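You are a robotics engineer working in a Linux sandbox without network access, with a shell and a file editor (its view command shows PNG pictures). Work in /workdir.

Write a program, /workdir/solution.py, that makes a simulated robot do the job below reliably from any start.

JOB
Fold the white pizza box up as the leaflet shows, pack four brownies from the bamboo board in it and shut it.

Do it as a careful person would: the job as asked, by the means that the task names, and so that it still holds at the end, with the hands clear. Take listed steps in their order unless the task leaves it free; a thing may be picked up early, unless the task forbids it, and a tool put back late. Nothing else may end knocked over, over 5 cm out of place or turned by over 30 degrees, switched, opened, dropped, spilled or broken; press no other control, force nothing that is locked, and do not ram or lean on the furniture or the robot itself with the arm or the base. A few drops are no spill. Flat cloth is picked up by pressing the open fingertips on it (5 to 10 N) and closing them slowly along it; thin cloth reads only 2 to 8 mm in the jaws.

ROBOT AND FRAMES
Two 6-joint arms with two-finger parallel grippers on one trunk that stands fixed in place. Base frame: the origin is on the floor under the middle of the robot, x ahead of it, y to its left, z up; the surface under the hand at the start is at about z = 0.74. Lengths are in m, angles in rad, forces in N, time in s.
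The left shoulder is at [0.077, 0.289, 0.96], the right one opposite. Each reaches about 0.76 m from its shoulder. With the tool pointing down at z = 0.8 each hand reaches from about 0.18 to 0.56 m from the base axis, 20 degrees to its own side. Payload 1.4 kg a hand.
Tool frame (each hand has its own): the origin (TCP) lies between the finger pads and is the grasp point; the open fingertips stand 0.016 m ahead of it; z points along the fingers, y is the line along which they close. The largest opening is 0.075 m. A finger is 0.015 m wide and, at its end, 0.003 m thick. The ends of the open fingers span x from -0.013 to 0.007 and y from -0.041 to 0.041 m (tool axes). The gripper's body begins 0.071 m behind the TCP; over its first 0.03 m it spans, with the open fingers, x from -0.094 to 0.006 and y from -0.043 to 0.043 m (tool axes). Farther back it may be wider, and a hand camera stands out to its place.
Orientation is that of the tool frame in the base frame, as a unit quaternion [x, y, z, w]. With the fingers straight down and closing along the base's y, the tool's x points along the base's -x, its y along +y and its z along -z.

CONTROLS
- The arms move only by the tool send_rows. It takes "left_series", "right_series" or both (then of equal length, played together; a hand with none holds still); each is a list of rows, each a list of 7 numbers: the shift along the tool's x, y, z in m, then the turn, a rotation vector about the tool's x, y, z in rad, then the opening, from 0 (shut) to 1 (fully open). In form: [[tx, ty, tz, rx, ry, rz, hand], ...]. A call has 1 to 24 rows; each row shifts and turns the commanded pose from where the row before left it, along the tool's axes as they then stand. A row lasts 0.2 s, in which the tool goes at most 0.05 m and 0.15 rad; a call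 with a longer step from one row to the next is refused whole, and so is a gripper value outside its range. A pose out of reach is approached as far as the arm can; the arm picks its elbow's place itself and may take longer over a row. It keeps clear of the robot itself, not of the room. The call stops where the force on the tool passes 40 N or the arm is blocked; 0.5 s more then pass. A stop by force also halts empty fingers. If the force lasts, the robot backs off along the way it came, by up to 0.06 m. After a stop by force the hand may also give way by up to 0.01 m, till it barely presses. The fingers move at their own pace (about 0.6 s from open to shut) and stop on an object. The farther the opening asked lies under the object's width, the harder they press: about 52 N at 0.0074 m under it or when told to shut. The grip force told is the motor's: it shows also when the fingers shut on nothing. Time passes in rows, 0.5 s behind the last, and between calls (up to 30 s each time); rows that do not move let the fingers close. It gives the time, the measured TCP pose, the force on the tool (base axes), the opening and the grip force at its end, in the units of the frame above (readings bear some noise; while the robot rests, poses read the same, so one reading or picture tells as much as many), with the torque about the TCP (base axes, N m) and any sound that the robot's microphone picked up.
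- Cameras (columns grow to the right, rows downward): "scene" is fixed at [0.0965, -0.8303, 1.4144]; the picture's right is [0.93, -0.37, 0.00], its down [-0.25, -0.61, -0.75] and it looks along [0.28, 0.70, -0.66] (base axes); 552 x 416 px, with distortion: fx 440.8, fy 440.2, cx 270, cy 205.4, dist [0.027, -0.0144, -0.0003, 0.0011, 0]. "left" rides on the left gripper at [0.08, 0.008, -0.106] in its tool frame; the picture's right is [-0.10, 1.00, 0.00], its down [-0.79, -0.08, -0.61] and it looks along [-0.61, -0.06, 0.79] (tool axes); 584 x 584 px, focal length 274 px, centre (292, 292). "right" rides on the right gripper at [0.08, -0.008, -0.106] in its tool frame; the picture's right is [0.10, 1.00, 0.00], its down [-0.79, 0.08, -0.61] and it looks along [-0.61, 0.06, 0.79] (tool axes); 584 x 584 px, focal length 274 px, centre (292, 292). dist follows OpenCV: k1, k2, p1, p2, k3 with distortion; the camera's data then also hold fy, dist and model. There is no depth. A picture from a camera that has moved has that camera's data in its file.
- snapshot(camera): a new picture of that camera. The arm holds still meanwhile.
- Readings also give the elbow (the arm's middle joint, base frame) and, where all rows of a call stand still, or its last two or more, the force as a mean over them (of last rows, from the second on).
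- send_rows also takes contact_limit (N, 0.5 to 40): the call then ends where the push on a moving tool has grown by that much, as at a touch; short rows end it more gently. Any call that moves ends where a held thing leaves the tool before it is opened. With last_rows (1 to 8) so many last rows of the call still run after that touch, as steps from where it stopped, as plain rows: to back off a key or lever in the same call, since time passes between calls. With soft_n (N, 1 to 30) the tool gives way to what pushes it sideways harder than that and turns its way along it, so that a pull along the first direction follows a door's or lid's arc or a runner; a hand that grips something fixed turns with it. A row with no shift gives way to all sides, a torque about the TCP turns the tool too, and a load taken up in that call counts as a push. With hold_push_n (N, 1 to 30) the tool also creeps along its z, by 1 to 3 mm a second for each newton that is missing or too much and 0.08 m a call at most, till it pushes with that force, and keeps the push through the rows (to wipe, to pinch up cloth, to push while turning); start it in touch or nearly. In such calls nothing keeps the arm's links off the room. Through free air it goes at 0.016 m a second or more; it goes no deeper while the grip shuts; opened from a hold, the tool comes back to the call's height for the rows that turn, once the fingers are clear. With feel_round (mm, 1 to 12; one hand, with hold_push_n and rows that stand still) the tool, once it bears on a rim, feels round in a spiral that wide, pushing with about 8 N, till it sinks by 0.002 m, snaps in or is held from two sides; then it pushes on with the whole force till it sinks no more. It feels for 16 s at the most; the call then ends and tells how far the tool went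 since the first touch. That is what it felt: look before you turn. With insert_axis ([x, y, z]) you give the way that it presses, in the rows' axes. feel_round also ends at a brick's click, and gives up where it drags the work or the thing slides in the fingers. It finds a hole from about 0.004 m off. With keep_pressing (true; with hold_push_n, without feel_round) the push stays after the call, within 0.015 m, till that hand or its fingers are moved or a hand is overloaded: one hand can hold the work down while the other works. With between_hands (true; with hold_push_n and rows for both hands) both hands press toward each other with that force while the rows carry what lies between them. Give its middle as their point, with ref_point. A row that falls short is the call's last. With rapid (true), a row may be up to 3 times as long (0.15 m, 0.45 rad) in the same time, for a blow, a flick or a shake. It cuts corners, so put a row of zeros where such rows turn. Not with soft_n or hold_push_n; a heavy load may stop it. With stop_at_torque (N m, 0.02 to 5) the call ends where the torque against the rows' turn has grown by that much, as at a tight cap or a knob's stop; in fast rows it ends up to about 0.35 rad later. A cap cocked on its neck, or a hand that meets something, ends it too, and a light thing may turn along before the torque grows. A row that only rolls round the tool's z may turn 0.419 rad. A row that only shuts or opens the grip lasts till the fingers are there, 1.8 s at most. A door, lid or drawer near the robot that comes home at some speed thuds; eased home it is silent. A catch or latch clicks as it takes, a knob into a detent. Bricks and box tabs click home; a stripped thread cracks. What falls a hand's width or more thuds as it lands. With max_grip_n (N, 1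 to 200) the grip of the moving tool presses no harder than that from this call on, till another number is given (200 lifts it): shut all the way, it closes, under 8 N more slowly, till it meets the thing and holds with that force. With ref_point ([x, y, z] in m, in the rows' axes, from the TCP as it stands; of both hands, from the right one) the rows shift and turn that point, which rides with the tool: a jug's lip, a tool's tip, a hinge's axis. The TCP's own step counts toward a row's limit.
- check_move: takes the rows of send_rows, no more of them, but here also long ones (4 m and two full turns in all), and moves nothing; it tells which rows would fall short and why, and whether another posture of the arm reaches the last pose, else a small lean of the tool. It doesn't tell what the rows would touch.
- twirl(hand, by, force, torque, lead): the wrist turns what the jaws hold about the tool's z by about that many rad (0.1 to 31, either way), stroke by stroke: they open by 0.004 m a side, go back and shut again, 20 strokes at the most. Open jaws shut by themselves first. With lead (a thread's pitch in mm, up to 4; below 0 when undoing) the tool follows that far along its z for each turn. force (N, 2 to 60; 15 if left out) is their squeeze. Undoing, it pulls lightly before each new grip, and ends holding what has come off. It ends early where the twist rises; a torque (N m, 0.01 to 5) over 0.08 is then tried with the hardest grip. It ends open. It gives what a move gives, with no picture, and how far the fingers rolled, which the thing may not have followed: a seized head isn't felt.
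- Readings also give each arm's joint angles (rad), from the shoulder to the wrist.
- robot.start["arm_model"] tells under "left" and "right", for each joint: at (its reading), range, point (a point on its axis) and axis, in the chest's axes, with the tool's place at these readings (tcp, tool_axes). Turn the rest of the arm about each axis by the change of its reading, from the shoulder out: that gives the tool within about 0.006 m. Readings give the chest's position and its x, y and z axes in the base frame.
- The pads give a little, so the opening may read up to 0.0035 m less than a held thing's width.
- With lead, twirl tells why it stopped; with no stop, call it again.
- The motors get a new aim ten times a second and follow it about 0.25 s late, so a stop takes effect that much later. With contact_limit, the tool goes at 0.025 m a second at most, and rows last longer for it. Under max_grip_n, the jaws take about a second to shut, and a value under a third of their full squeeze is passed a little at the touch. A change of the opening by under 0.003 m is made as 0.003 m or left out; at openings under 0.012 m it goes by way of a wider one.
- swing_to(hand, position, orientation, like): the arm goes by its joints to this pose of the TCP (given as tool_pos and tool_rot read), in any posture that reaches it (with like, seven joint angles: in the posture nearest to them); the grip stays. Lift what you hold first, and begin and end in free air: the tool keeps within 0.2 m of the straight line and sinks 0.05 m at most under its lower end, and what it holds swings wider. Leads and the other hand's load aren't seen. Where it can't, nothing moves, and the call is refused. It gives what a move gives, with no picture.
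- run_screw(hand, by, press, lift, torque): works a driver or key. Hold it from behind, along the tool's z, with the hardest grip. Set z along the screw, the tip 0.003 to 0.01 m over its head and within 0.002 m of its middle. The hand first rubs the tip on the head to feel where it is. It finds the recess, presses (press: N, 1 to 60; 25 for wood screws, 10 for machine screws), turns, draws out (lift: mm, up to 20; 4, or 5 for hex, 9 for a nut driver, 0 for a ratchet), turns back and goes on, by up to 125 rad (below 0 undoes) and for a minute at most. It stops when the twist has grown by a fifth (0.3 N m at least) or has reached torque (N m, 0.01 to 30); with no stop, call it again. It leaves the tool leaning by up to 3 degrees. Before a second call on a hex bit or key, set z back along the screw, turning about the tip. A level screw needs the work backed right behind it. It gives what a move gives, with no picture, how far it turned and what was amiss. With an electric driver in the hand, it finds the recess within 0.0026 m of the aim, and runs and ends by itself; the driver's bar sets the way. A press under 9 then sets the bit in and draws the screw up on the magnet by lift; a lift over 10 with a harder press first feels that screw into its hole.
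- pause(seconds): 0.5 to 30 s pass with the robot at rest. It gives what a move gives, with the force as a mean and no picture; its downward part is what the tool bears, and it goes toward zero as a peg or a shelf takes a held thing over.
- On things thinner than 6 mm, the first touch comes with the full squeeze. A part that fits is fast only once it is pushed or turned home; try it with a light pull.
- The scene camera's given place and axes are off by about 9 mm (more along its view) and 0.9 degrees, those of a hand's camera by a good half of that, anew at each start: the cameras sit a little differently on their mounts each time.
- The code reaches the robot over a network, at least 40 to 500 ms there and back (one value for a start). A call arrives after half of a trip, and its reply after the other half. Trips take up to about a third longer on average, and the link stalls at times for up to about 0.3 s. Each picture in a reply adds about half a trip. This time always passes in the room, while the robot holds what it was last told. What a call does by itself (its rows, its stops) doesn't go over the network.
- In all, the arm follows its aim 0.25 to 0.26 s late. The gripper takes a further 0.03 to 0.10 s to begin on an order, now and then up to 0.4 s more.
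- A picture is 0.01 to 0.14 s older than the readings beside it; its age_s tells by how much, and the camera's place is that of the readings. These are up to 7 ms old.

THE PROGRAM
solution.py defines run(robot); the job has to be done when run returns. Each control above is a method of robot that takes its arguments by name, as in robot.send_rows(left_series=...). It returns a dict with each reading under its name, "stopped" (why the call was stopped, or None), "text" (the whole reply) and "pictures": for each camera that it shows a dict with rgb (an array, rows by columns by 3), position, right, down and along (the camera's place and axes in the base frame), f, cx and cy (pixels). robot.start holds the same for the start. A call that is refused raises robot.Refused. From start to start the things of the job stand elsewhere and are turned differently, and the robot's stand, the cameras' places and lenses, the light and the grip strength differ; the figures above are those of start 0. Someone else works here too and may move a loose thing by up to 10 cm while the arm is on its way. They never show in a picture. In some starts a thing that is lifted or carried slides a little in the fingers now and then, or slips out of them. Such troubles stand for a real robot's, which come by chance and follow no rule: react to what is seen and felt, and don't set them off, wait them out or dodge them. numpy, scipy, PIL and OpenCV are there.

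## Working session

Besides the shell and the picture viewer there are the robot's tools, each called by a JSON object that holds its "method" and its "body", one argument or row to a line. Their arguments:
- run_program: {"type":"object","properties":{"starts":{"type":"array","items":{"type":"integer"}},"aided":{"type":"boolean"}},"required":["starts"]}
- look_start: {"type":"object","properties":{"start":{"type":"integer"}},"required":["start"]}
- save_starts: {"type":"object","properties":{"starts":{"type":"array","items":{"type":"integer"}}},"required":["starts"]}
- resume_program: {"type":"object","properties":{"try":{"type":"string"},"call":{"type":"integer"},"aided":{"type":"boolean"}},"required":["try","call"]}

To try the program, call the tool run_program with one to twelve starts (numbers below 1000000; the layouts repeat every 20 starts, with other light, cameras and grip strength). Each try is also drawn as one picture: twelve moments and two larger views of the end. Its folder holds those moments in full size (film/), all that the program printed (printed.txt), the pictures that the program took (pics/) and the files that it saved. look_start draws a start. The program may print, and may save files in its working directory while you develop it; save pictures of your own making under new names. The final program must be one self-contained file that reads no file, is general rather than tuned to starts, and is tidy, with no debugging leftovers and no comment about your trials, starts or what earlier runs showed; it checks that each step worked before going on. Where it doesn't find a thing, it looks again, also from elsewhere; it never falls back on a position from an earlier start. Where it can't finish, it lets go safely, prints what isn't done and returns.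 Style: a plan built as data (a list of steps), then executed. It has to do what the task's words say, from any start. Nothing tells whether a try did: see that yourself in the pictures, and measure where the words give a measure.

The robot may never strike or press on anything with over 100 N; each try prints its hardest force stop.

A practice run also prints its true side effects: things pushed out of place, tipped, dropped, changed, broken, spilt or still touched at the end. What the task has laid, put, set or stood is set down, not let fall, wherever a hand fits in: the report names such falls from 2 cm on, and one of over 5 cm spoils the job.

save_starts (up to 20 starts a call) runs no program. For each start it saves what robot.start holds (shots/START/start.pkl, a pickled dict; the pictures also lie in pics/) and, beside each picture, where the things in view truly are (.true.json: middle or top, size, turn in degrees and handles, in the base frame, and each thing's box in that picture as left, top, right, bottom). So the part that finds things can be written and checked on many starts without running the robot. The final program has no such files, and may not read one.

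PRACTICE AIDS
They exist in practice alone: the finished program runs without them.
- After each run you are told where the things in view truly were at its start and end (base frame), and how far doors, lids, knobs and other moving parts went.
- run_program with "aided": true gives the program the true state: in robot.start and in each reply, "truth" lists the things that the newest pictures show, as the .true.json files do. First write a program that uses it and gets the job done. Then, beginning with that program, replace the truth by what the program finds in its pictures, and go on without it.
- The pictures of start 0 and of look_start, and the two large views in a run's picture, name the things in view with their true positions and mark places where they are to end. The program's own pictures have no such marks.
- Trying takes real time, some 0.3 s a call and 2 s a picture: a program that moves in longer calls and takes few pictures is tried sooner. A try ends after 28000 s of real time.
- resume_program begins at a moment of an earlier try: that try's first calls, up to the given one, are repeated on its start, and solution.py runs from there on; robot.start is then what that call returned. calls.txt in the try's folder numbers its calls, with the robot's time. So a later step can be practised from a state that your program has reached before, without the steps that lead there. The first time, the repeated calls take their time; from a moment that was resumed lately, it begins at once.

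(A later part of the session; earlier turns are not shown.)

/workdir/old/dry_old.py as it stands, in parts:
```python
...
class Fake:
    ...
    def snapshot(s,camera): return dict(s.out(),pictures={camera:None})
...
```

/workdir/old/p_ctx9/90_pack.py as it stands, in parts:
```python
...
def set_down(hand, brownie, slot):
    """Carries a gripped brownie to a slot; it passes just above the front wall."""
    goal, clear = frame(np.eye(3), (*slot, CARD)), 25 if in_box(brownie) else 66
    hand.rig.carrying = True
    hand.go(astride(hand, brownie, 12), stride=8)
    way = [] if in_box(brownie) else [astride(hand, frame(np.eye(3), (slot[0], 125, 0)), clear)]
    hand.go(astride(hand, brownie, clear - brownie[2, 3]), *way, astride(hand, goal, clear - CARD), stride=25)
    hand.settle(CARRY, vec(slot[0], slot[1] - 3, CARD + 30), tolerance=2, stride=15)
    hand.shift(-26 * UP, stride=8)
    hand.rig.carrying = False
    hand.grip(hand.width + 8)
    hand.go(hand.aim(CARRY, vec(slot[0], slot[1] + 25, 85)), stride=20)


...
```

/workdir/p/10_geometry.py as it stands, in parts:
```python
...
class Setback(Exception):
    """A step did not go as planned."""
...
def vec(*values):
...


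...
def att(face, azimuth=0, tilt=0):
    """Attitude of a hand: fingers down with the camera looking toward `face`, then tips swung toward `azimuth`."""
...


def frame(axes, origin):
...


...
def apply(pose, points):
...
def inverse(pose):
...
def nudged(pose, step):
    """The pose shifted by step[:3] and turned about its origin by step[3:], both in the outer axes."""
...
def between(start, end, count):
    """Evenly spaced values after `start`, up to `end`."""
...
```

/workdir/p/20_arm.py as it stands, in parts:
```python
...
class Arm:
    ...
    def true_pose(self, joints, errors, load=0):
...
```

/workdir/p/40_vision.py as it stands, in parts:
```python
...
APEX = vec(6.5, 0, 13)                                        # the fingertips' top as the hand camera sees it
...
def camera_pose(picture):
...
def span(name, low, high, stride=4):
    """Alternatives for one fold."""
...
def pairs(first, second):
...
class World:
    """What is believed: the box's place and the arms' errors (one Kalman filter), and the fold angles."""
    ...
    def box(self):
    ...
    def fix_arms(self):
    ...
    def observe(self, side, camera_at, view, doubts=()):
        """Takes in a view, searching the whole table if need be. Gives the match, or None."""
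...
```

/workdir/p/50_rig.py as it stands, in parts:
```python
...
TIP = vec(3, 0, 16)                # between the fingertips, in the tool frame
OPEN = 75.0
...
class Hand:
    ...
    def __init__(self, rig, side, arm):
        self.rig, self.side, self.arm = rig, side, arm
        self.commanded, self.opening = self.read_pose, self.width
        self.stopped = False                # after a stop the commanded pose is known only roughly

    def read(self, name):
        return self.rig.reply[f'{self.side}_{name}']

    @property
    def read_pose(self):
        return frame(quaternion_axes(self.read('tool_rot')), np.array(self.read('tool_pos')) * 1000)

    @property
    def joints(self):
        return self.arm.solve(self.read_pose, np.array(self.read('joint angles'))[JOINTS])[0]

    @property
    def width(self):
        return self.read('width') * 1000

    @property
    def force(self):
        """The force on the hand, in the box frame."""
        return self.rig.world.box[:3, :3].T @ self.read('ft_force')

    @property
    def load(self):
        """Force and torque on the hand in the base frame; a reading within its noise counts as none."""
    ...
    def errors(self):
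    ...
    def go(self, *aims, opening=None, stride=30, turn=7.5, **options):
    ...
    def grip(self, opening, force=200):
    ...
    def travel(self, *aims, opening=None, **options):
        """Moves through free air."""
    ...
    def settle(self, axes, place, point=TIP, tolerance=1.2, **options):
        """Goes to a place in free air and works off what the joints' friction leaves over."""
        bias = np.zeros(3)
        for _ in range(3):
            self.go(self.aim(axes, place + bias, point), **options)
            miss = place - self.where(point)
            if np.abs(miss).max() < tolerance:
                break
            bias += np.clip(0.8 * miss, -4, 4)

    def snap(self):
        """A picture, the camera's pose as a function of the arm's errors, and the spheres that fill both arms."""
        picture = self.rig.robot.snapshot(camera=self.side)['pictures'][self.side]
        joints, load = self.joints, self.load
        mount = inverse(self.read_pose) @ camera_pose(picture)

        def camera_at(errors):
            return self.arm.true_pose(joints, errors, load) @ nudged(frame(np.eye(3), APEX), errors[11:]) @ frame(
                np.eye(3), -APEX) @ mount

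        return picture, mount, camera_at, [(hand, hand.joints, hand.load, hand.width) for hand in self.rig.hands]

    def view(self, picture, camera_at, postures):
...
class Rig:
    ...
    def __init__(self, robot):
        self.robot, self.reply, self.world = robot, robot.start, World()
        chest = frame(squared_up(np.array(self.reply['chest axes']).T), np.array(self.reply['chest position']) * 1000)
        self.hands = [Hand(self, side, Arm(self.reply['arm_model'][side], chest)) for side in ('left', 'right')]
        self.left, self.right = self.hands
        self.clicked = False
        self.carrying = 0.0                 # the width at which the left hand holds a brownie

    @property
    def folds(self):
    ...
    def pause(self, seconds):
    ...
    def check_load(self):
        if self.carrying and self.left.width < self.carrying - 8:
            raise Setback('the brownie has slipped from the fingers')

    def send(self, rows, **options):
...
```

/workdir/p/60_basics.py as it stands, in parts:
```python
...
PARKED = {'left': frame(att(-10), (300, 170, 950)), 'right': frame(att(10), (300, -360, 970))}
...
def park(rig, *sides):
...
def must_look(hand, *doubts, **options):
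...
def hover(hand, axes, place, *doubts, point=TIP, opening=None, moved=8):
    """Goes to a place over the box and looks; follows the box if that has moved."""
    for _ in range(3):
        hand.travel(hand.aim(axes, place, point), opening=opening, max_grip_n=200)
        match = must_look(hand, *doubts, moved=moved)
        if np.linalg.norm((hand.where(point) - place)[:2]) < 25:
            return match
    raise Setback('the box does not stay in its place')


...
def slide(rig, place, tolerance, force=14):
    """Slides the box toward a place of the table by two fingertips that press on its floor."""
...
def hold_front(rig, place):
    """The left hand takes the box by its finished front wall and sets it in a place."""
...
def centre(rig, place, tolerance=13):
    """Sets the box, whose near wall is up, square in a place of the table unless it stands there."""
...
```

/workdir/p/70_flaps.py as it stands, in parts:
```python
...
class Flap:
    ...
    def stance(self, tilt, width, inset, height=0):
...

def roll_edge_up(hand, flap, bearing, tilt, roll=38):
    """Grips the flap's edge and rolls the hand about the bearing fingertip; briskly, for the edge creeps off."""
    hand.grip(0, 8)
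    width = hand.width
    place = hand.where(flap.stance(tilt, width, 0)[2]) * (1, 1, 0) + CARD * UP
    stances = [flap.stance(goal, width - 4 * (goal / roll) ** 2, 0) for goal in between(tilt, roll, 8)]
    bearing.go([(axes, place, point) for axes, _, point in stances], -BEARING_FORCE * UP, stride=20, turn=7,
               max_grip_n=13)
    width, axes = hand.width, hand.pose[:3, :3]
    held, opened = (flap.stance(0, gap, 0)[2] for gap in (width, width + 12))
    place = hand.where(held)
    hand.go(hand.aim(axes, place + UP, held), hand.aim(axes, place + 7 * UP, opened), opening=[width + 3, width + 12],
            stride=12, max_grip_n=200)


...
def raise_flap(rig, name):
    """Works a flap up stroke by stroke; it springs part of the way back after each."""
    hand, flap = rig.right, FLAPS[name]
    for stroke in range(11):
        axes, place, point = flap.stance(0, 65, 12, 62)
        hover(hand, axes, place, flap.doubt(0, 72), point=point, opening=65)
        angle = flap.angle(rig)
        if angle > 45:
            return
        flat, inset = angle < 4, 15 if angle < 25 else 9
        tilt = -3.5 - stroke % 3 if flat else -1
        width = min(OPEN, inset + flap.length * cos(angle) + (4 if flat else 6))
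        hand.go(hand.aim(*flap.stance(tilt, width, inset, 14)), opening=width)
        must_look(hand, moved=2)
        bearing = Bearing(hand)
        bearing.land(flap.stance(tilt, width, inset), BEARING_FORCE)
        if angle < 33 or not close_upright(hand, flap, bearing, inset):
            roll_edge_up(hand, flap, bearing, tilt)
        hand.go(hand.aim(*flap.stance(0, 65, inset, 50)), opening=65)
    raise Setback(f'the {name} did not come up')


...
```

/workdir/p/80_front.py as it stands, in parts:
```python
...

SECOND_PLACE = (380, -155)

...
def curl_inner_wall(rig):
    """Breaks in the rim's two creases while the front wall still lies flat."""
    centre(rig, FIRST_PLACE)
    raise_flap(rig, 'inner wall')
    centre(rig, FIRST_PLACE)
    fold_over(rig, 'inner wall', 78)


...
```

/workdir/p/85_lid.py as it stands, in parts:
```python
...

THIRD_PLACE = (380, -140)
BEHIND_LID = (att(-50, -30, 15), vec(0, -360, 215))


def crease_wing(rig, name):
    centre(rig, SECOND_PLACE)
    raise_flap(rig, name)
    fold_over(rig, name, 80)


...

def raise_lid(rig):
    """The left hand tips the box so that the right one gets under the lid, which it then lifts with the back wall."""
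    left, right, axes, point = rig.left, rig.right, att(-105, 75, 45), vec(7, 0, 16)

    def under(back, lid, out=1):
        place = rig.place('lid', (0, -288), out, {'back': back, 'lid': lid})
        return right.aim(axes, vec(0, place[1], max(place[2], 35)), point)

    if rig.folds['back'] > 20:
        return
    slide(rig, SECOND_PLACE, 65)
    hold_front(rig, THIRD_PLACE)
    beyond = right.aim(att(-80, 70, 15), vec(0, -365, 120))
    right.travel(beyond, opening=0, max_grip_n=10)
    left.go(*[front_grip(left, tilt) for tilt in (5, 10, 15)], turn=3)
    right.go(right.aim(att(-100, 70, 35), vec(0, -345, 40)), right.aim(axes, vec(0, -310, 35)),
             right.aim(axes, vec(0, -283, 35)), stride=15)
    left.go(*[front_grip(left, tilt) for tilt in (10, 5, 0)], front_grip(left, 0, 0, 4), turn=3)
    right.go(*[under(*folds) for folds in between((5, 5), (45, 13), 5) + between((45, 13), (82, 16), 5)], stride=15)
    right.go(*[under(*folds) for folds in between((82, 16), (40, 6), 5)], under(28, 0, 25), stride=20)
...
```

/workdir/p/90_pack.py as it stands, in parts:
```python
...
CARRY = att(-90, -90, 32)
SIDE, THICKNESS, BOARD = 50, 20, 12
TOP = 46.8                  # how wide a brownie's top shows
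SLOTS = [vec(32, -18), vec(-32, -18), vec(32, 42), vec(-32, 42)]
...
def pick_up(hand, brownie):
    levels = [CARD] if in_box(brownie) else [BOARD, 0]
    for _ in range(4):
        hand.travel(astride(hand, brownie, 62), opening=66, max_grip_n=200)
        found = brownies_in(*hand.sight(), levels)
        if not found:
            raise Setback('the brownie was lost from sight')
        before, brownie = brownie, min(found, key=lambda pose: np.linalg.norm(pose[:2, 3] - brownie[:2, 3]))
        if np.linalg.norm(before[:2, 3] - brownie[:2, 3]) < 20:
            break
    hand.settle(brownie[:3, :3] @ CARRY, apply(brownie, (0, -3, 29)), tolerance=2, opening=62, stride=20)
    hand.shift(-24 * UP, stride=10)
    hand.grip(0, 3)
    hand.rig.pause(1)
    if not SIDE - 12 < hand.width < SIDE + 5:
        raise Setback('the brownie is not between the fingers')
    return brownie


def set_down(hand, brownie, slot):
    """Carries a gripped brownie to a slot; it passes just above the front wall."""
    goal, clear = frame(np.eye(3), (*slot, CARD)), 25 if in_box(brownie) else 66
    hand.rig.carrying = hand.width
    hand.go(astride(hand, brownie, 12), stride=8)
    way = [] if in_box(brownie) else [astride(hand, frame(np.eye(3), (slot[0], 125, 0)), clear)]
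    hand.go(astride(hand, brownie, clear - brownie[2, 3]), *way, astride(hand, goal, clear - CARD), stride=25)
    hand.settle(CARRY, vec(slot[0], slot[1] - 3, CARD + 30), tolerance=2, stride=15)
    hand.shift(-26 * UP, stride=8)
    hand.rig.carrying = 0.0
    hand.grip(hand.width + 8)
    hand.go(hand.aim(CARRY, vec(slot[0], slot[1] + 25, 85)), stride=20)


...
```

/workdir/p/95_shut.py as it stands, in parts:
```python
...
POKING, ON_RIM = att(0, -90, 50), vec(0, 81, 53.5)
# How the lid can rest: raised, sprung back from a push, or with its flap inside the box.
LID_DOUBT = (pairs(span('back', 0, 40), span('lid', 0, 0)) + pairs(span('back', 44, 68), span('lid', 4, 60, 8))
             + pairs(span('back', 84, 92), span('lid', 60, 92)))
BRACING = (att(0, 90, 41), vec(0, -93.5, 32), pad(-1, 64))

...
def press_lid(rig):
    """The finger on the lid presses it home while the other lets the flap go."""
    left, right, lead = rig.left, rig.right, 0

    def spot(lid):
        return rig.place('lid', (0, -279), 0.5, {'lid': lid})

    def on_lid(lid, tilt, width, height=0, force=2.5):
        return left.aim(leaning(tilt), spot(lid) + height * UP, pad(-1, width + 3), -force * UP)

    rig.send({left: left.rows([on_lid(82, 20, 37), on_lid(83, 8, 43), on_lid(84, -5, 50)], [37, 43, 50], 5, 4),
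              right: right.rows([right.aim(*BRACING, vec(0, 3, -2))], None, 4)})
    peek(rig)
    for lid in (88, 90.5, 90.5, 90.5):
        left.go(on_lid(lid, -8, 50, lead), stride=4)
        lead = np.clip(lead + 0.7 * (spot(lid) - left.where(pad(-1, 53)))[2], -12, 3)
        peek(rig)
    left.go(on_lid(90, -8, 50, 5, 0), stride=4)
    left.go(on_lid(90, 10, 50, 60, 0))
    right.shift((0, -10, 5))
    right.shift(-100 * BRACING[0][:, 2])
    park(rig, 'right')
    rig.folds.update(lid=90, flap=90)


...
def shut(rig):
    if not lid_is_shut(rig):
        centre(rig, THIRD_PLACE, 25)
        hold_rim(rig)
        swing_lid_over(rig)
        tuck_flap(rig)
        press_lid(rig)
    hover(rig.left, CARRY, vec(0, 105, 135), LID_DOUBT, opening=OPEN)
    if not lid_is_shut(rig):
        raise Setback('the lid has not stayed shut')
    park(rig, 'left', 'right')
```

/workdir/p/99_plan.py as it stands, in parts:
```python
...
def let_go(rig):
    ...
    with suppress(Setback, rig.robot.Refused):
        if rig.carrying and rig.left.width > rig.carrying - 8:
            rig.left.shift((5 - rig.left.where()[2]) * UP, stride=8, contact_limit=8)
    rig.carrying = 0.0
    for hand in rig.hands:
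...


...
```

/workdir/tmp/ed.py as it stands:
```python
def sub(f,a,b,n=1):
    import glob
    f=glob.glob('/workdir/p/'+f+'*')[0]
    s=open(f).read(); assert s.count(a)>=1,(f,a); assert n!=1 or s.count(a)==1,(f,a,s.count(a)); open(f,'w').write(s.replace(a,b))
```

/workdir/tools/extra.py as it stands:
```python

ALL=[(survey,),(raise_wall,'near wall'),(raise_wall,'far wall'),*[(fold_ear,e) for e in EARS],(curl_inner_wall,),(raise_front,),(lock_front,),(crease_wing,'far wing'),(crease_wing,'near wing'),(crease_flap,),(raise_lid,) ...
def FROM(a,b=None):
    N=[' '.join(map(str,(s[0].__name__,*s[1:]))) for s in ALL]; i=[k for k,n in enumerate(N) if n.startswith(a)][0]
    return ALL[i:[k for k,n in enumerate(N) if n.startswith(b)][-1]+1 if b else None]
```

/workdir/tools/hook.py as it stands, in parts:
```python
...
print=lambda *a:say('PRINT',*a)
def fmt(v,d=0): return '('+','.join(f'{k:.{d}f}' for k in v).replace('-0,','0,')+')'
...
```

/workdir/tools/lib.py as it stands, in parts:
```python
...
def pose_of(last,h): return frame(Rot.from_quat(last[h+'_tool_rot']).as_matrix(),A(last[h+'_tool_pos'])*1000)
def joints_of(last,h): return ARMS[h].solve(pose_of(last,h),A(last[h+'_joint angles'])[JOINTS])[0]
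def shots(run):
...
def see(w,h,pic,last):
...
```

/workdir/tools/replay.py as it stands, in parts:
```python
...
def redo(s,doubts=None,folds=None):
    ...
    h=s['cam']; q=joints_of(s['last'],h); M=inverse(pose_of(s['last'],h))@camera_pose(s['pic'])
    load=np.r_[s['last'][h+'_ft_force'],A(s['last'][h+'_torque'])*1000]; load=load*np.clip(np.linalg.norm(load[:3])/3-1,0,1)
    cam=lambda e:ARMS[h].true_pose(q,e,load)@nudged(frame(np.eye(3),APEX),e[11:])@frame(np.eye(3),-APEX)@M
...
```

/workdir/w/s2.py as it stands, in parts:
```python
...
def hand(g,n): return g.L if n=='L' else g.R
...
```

```bash
cd /workdir; cat > tmp/f1.py <<'E'
exec(open('/workdir/tools/replay.py').read())
def redo2(s,k):
    w=World(); w.state=s['state'].copy(); w.fix_arms(); w.covariance[:3,:3]=s['cov']; w.folds={**s['folds']}
    h=s['cam']; q=joints_of(s['last'],h); M=inverse(pose_of(s['last'],h))@camera_pose(s['pic'])
    load=np.r_[s['last'][h+'_ft_force'],A(s['last'][h+'_torque'])*1000]; load=k*load*np.clip(np.linalg.norm(load[:3])/3-1,0,1)
    cam=lambda e:ARMS[h].true_pose(q,e,load)@nudged(frame(np.eye(3),APEX),e[11:])@frame(np.eye(3),-APEX)@M
    view=see(w,h,s['pic'],s['last'])[0]; m=w.observe(h,cam,view,s['doubts'])
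    return w,m
for run in ['069_start58','069_start45','071_start102','071_start110','071_start113','071_start106']:
    S=[s for s in shots(run) if 'state' in s]
    F=A([np.linalg.norm(s['last'][s['cam']+'_ft_force']) for s in S]); print(run,len(S),(F>3).sum(),(F>4).sum())
    for s,f in zip(S,F):
        if f>4:
            out=[]
            for k in (1,0):
                w,m=redo2(s,k); out.append(f'{m.found:.0f}/{m.sought:.0f} s{m.surprise:.0f} d{fmt(w.state[:3]-s["state"][:3])}' if m else 'FAIL')
            print('  ',s['n'],s['step'][:16],s['cam'][0],fmt(s['last'][s['cam']+'_ft_force']),fmt(s['last'][s['cam']+'_torque'],2),' | '.join(out))
E
timeout 550 python3 tmp/f1.py
```

```text
069_start58 67 16 6
   114 raise_wall far w r (4,2,-0) (0.02,-0.02,-0.01) 195/223 s2 d(2,2,0) | 211/224 s1 d(-1,1,0)
   143 fold_ear near ba l (-4,2,-0) (0.04,-0.01,-0.04) 270/282 s1 d(-1,2,-0) | 270/282 s0 d(-0,1,0)
   264 curl_inner_wall r (-3,-2,0) (0.01,0.02,0.03) 152/160 s1 d(-1,-1,0) | 152/160 s1 d(-0,-0,-0)
   354 lock_front l (-3,6,-0) (-0.02,-0.03,0.01) 91/150 s1 d(-3,6,0) | 151/155 s0 d(-1,-0,-0)
   368 lock_front l (3,-3,-0) (0.00,0.01,0.02) 126/172 s2 d(1,-4,-1) | 128/173 s1 d(0,-2,-1)
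   383 lock_front r (4,2,-1) (0.02,0.03,0.02) FAIL | FAIL
069_start45 110 18 5
   159 fold_ear near ba l (-2,5,0) (0.00,0.04,-0.01) 155/159 s9 d(-3,3,0) | 156/158 s0 d(0,-0,0)
   235 fold_ear far fro r (-4,-1,-2) (0.04,-0.04,0.00) 170/180 s1 d(-3,-0,-0) | 169/180 s1 d(-1,0,-0)
   380 lock_front l (-2,4,-0) (0.01,0.03,0.02) 146/156 s6 d(-2,6,0) | 146/158 s0 d(-0,4,-0)
   690 pack 1 l (-3,3,-0) (-0.07,0.01,0.08) 108/125 s0 d(-0,3,0) | 110/126 s1 d(1,1,0)
   779 pack 2 l (-2,3,-0) (0.03,-0.01,0.02) 122/139 s0 d(1,2,0) | 123/139 s1 d(2,1,0)
071_start102 116 28 17
   87 raise_wall far w l (-3,5,-0) (-0.06,0.00,-0.02) 111/176 s2 d(-8,19,-2) | 188/189 s2 d(-2,-1,0)
   99 raise_wall far w r (-4,-1,-0) (0.01,-0.01,0.01) 133/136 s1 d(-1,-1,-0) | 132/136 s1 d(0,-0,-0)
   135 fold_ear near ba l (-2,4,0) (0.01,-0.01,0.03) 159/161 s9 d(-3,1,-0) | 158/161 s2 d(-2,-0,-0)
   146 fold_ear near ba l (-4,4,0) (0.01,0.00,0.00) 256/259 s5 d(-2,1,0) | 256/259 s0 d(1,-0,0)
   176 fold_ear far bac r (-4,1,0) (0.05,-0.03,0.02) 166/170 s1 d(-1,-2,0) | 166/170 s1 d(0,-3,-0)
   194 fold_ear far fro l (-2,4,0) (-0.03,0.03,-0.01) 147/150 s8 d(-1,3,0) | 148/149 s3 d(-0,2,-0)
   201 fold_ear far fro r (-4,-2,-0) (-0.02,0.01,-0.01) 128/140 s2 d(-2,-3,-0) | 126/139 s1 d(1,-2,-0)
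   291 curl_inner_wall l (-3,5,-0) (-0.03,-0.02,0.05) FAIL | 160/173 s2 d(-3,1,0)
   301 curl_inner_wall l (-4,3,0) (-0.02,0.00,0.01) 250/275 s4 d(-7,1,0) | 249/275 s2 d(-4,-2,-0)
   305 curl_inner_wall l (-2,5,-1) (-0.03,-0.05,-0.01) 108/177 s2 d(-1,4,-0) | 158/183 s1 d(5,-0,-0)
   312 curl_inner_wall l (-2,4,-1) (-0.03,0.00,0.01) 158/193 s4 d(3,-6,-1) | 163/193 s2 d(5,-8,-1)
   369 lock_front l (-2,5,-0) (-0.01,-0.01,0.01) 96/145 s1 d(-3,5,0) | 151/158 s2 d(-1,1,-0)
   642 raise_lid l (-2,4,-1) (-0.04,0.02,-0.01) 89/112 s1 d(-2,4,-0) | 99/114 s1 d(0,1,-0)
   679 pack 1 l (3,-2,-0) (0.01,0.03,-0.02) 120/133 s4 d(3,-0,-0) | 117/134 s2 d(2,1,0)
   702 pack 2 l (-3,3,-1) (-0.03,0.02,0.02) 163/182 s1 d(-5,0,-0) | 164/182 s0 d(-3,-2,-0)
   722 pack 2 l (-4,4,-1) (0.02,-0.06,0.05) 112/126 s2 d(-4,6,0) | 121/129 s1 d(-1,-0,-0)
   768 pack 4 l (-3,3,-1) (-0.04,-0.05,-0.02) 120/131 s0 d(-3,1,0) | 122/131 s1 d(-2,-0,-0)
071_start110 113 17 7
   118 raise_wall far w l (-2,4,0) (0.04,-0.01,-0.02) 187/199 s0 d(-1,-1,0) | 187/197 s1 d(0,-2,0)
   181 fold_ear near ba l (-2,3,0) (0.01,-0.01,0.02) 154/167 s0 d(0,-1,0) | 155/167 s1 d(1,-2,0)
   312 curl_inner_wall r (3,2,-2) (0.04,-0.01,0.05) 180/186 s1 d(0,-4,-0) | 182/186 s0 d(-0,-5,-0)
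   339 curl_inner_wall l (-3,4,-0) (-0.01,-0.03,0.01) 166/176 s2 d(-1,1,0) | 168/175 s2 d(1,-1,0)
   403 lock_front l (-2,4,-1) (0.00,-0.02,0.00) 145/150 s4 d(-2,3,-0) | 144/149 s1 d(-1,1,-0)
   541 crease_wing near l (-2,4,-2) (-0.03,0.00,-0.03) 95/118 s1 d(1,2,0) | 104/119 s1 d(3,-0,0)
   756 pack 4 l (-3,4,0) (-0.02,0.01,-0.05) 125/137 s1 d(-5,0,-0) | 125/138 s2 d(-2,-1,-0)
071_start113 126 23 11
   84 raise_wall far w l (-3,4,1) (-0.03,-0.04,0.03) 187/197 s6 d(-4,1,0) | 186/196 s1 d(-2,-2,0)
   132 fold_ear near ba l (-2,5,0) (-0.01,0.00,0.04) 120/169 s3 d(-5,4,0) | 153/166 s0 d(-0,-1,-0)
   310 curl_inner_wall l (-2,5,-0) (-0.04,-0.05,-0.06) 157/175 s4 d(-1,-1,-0) | 164/172 s1 d(0,-4,-0)
   376 lock_front l (-2,5,0) (-0.01,-0.03,0.00) 139/146 s7 d(-4,3,-0) | 144/146 s0 d(-3,0,-0)
   719 raise_lid l (-3,3,0) (-0.02,0.00,-0.08) 102/119 s0 d(2,2,-0) | 97/119 s0 d(3,1,0)
   745 raise_lid l (-4,3,0) (0.00,0.03,0.02) 156/186 s0 d(-5,0,0) | 159/186 s0 d(-2,-1,-0)
   767 pack 1 l (-3,3,0) (-0.02,-0.01,0.00) 115/131 s1 d(-4,-0,0) | 118/131 s2 d(-2,-1,-0)
   805 pack 2 l (-4,4,-1) (-0.05,-0.02,0.04) 106/123 s1 d(-7,5,1) | 115/128 s2 d(-2,-1,-0)
   808 pack 3 l (4,-2,-0) (0.05,0.05,-0.03) 116/140 s4 d(7,-5,-1) | 124/139 s4 d(4,-4,-1)
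   827 pack 3 l (-4,4,-0) (-0.03,-0.02,-0.03) 107/124 s2 d(-5,9,1) | 115/126 s2 d(-1,2,0)
   849 pack 4 l (-3,3,0) (0.00,-0.06,0.03) 115/133 s1 d(-3,-0,-0) | 119/133 s2 d(-1,-1,-0)
071_start106 102 25 9
   101 raise_wall far w r (-4,-1,0) (-0.02,0.05,0.01) 168/168 s1 d(-2,-0,-0) | 169/169 s1 d(-0,0,0)
   144 fold_ear near ba l (-2,4,-0) (-0.04,-0.04,-0.03) 165/167 s1 d(6,-0,-0) | 165/167 s2 d(7,-2,-0)
   148 fold_ear near ba l (-4,4,0) (-0.02,-0.05,-0.03) 265/267 s3 d(-2,1,-0) | 266/267 s1 d(2,0,0)
   292 curl_inner_wall l (2,-4,0) (0.03,0.01,0.00) 161/170 s5 d(2,-2,0) | 159/171 s2 d(1,-1,0)
   355 lock_front l (-2,5,-0) (-0.04,-0.03,0.01) 91/141 s1 d(-3,6,0) | 138/145 s1 d(-1,0,-0)
   384 lock_front r (-4,-1,-1) (0.06,-0.05,0.04) 29/40 s1 d(-1,-0,0) | 31/44 s0 d(-0,-1,0)
   418 crease_wing far  r (-4,1,1) (-0.01,0.01,0.05) 103/103 s1 d(-1,0,0) | 103/103 s0 d(-0,-0,-0)
   469 crease_wing far  r (4,-1,-0) (-0.05,-0.01,-0.05) 93/93 s0 d(3,-2,-0) | 93/93 s0 d(1,-1,-0)
   666 pack 3 l (-3,3,0) (-0.02,-0.03,-0.05) 121/127 s1 d(-0,3,0) | 121/127 s3 d(2,1,0)
```

```bash
cd /workdir; rm -rf old/p_ctx10; cp -r p old/p_ctx10; cat > tmp/ap.py <<'E'
exec(open('/workdir/tmp/ed.py').read())
# 5: no load in free air
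sub('50','''    @property
    def pose(self):
        """The hand's true pose in the box frame."""
        return inverse(self.rig.world.box) @ self.arm.true_pose(self.joints, self.errors, self.load)

    def where(self, point=TIP):
        return apply(self.pose, point)
''','''    @property
    def pose(self):
        """The hand's true pose in the box frame."""
        return inverse(self.rig.world.box) @ self.arm.true_pose(self.joints, self.errors, self.load)

    def where(self, point=TIP):
        return apply(self.pose, point)

    def where_free(self, point=TIP):
        """The same in free air, where all force that is read is the joints' friction."""
        return apply(inverse(self.rig.world.box) @ self.arm.true_pose(self.joints, self.errors), point)
''')
sub('50','miss = place - self.where(point)','miss = place - self.where_free(point)')
sub('50','''        """A picture, the camera's pose as a function of the arm's errors, and the spheres that fill both arms."""
        picture = self.rig.robot.snapshot(camera=self.side)['pictures'][self.side]
        joints, load = self.joints, self.load
        mount = inverse(self.read_pose) @ camera_pose(picture)

        def camera_at(errors):
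            return self.arm.true_pose(joints, errors, load) @ nudged(frame(np.eye(3), APEX), errors[11:]) @ frame(
                np.eye(3), -APEX) @ mount

        return picture, mount, camera_at, [(hand, hand.joints, hand.load, hand.width) for hand in self.rig.hands]
''','''        """A picture from free air, the camera's mount, its pose as a function of the arm's errors, both postures."""
        picture = self.rig.robot.snapshot(camera=self.side)['pictures'][self.side]
        joints, mount = self.joints, inverse(self.read_pose) @ camera_pose(picture)

        def camera_at(errors):
            remount = nudged(frame(np.eye(3), APEX), errors[11:]) @ frame(np.eye(3), -APEX)
            return self.arm.true_pose(joints, errors) @ remount @ mount

        postures = [(hand, hand.joints, hand.load * (hand is not self), hand.width) for hand in self.rig.hands]
        return picture, mount, camera_at, postures
''')
sub('60','np.linalg.norm((hand.where(point) - place)[:2])','np.linalg.norm((hand.where_free(point) - place)[:2])')
# 1: gentle grip by position
sub('50','''        self.carrying = 0.0                 # the width at which the left hand holds a brownie
''','''        self.carrying = False               # whether the left hand is taken to hold a brownie
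''')
sub('50','''    @property
    def force(self):''','''    @property
    def holding(self):
        return self.read('grip_force') > 1.2

    @property
    def force(self):''')
sub('50','''        if self.carrying and self.left.width < self.carrying - 8:
            raise Setback('the brownie has slipped from the fingers')
''','''        if self.carrying and not self.left.holding:
            self.pause(1)
            if not self.left.holding:
                raise Setback('the brownie has slipped from the fingers')
''')
sub('90','''    hand.grip(0, 3)
    hand.rig.pause(1)
    if not SIDE - 12 < hand.width < SIDE + 5:
''','''    hand.go(*[hand.commanded] * len(SQUEEZE), opening=SQUEEZE)
    if not hand.holding or hand.width > SIDE + 5:
''')
sub('90','''TOP = 46.8 ''','''SQUEEZE = SIDE + vec(2.5, -0.7, -3.9, -7)       # openings that end in a grip of about 4 N
TOP = 46.8 ''')
sub('90','hand.rig.carrying = hand.width','hand.rig.carrying = True')
sub('90','hand.rig.carrying = 0.0','hand.rig.carrying = False')
sub('99','if rig.carrying and rig.left.width > rig.carrying - 8:','if rig.carrying and rig.left.holding:')
sub('99','rig.carrying = 0.0','rig.carrying = False')
# 2: lid seen from the side
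sub('85','''    park(rig, 'right')
    hover(left, CARRY, vec(0, 30, 110), span('back', 0, 48))
    if''','''    look_at_lid(rig)
    if''')
sub('85','''    if rig.folds['back'] > 20:
        return
    slide''','''    if rig.folds['back'] > 20:
        return
    slide''')
sub('85','''def raise_lid(rig):''','''def look_at_lid(rig):
    """The right hand looks at the lid from the side, where its angles show best."""
    rig.right.travel(PARKED['right'], opening=OPEN, max_grip_n=200)
    must_look(rig.right, LID_DOUBT)


def raise_lid(rig):''')
sub('95','''# How the lid can rest: raised, sprung back from a push, or with its flap inside the box.
LID_DOUBT = (pairs(span('back', 0, 40), span('lid', 0, 0)) + pairs(span('back', 44, 68), span('lid', 4, 60, 8))
             + pairs(span('back', 84, 92), span('lid', 60, 92)))
''','')
sub('85','''BEHIND_LID = (att(-50, -30, 15), vec(0, -360, 215))
''','''BEHIND_LID = (att(-50, -30, 15), vec(0, -360, 215))
# How the lid can rest: raised, sprung back from a push, or with its flap inside the box.
LID_DOUBT = (pairs(span('back', 0, 40), span('lid', 0, 0)) + pairs(span('back', 44, 68), span('lid', 4, 60, 8))
             + pairs(span('back', 84, 92), span('lid', 60, 92)))
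''')
sub('95','''        centre(rig, THIRD_PLACE, 25)
''','''        centre(rig, LID_PLACE, 25)
        look_at_lid(rig)
''')
# 4: wing place
sub('85','THIRD_PLACE = (380, -140)','WING_PLACE, LID_PLACE = (393, -150), (380, -140)')
sub('85','hold_front(rig, THIRD_PLACE)','hold_front(rig, LID_PLACE)')
sub('85','''    centre(rig, SECOND_PLACE)
    raise_flap(rig, name)''','''    centre(rig, WING_PLACE, 11)
    raise_flap(rig, name)''')
sub('85','''    centre(rig, SECOND_PLACE)
    raise_flap(rig, 'flap')''','''    centre(rig, WING_PLACE, 18)
    raise_flap(rig, 'flap')''')
sub('85','slide(rig, SECOND_PLACE, 65)','slide(rig, WING_PLACE, 65)')
# 3: slow start after a miss
sub('70','''def roll_edge_up(hand, flap, bearing, tilt, roll=38):
    """Grips the flap's edge and rolls the hand about the bearing fingertip; briskly, for the edge creeps off."""
''','''def roll_edge_up(hand, flap, bearing, tilt, slow_start, roll=38):
    """Grips the flap's edge and rolls the hand about the bearing fingertip; briskly, for the edge creeps off."""
''')
sub('70','''    stances = [flap.stance(goal, width - 4 * (goal / roll) ** 2, 0) for goal in between(tilt, roll, 8)]
''','''    goals = between(tilt, tilt + 6, 4) + between(tilt + 6, roll, 7) if slow_start else between(tilt, roll, 8)
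    stances = [flap.stance(goal, width - 4 * (goal / roll) ** 2, 0) for goal in goals]
''')
sub('70','tilt = -3.5 - stroke % 3 if flat else -1','tilt = (-3.5, -4.5, -2)[stroke % 3] if flat else -1')
sub('70','roll_edge_up(hand, flap, bearing, tilt)','roll_edge_up(hand, flap, bearing, tilt, flat and stroke > 0)')
E
python3 tmp/ap.py; sed -i 's/SECOND_PLACE/FRONT_PLACE/g; s/FIRST_PLACE/WALL_PLACE/g' p/*.py; grep -n "THIRD_PLACE\|FRONT_PLACE" p/*.py; sed -i 's/load=load\*np.clip(np.linalg.norm(load\[:3\])\/3-1,0,1)/load=0/' tools/replay.py; cat tmp/t10.py | head -30; ./lg 071_start106 "== pack 1" | head -30
```

```text
p/80_front.py:3:FRONT_PLACE = (380, -155)
p/80_front.py:161:    hold_near_wall(rig, FRONT_PLACE)
exec(open('tools/dry.py').read())
peek=lambda *a:None
for back,lid in ((28,0),(46,25),(53,54)):
    g=rig_at(380,-140,0,far_wing=86,near_wing=86,flap=54,far_back_ear=90,near_back_ear=90,back=back,lid=lid); g.folds.update(LOCKED); f=dict(g.folds)
    trial(g,hold_rim,lim=25); trial(g,swing_lid_over,lim=25)
    poses={k:g.world.box@v for k,v in panel_poses(f).items()}
    for who,P,w,sp in g.robot.trace:
        pg=panel_gap(sp['right'],poses,['lid','back']); m=min(v.min() for v in pg.values())
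        if m<12: print('  ',who,fmt(apply(inverse(g.world.box)@P['right'],TIP)),{k:(round(v.min()),int(v.argmin())) for k,v in pg.items()})
        if m<-3: break
== pack 1 @596 t1193
598 look L 116/125 s3 d(-1,-1,0) rim~80/75 in~100/104
605 pick_up L(-33,230,16) e(2,0,-25) F(0,0,0) w62 g0
606 grip:pick_up L(-33,230,16) e(2,0,-25) F(0,-1,0) w47 g2
608 set_down L(-34,231,27) e(1,1,-2) F(1,-2,-1) w41 g10
609 set_down L(30,-18,70) e(-2,3,-1) r(0,1,0) F(-5,3,0) w40 g6 | bk=28
611 set_down L(36,-28,17) e(4,-7,-16) r(-2,-1,0) F(2,-1,8) w38 g18
PRINT Could not pack: the brownie has slipped from the fingers.
614 grip:let_go L(38,-28,23) e(2,0,0) F(-2,1,0) w51 g0
615 let_go L(40,-2,106) e(3,26,83) r(-1,-1,0) F(3,-5,0) w51 g0
621 look L 148/164 s0 d(0,0,0) rim~80/75 in~100/104
624 look L 113/124 s3 d(2,1,0) rim~80/75 in~100/104
== pack 2 @625 t1245
627 look L 117/126 s3 d(0,0,0) rim~80/75 in~100/104
634 pick_up L(51,237,19) e(0,1,-22) F(0,-1,2) w62 g0
635 grip:pick_up L(51,237,18) e(0,1,-23) F(-1,1,2) w45 g6
637 set_down L(50,238,28) e(-1,2,-1) F(-1,-1,-1) w44 g3
638 set_down L(-34,-18,68) e(-2,3,-3) F(-3,4,1) w44 g3
640 set_down L(-32,-20,9) e(0,1,-24) F(-2,2,3) w44 g3
641 grip:set_down L(-32,-21,8) e(0,0,-25) F(-2,2,0) w52 g0 | F=88
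642 set_down L(-29,5,85) e(3,-2,0) r(0,-1,0) F(4,-4,-2) w52 g0
644 look L 115/123 s3 d(-1,-1,0) rim~80/75 in~100/104
== pack 3 @645 t1272
647 look L 120/125 s5 d(0,0,0) rim~80/75 in~100/104
656 pick_up L(-40,316,17) e(1,0,-24) F(1,1,1) w62 g0
657 grip:pick_up L(-41,316,17) e(1,0,-24) F(0,-1,0) w45 g6
659 set_down L(-42,317,28) e(0,1,-1) F(0,0,-2) w44 g3
660 set_down L(32,41,70) e(0,2,-1) F(-3,4,0) w44 g4
662 set_down L(30,41,8) e(-2,2,-25) F(-3,3,4) w44 g3
663 grip:set_down L(31,39,9) e(-1,0,-24) F(0,-1,0) w52 g0
```

```bash
cd /workdir; sed -i 's/"wall"/"wall"/' tools/extra.py; ./b "*ALL"; python3 -c "
import re
s=open('solution.py').read(); print(len(s.split('\n')), max(len(l) for f in __import__('glob').glob('p/*.py') for l in open(f)))"; python3 -m pyflakes solution.py 2>/dev/null | head
```

```text
1905 121
```

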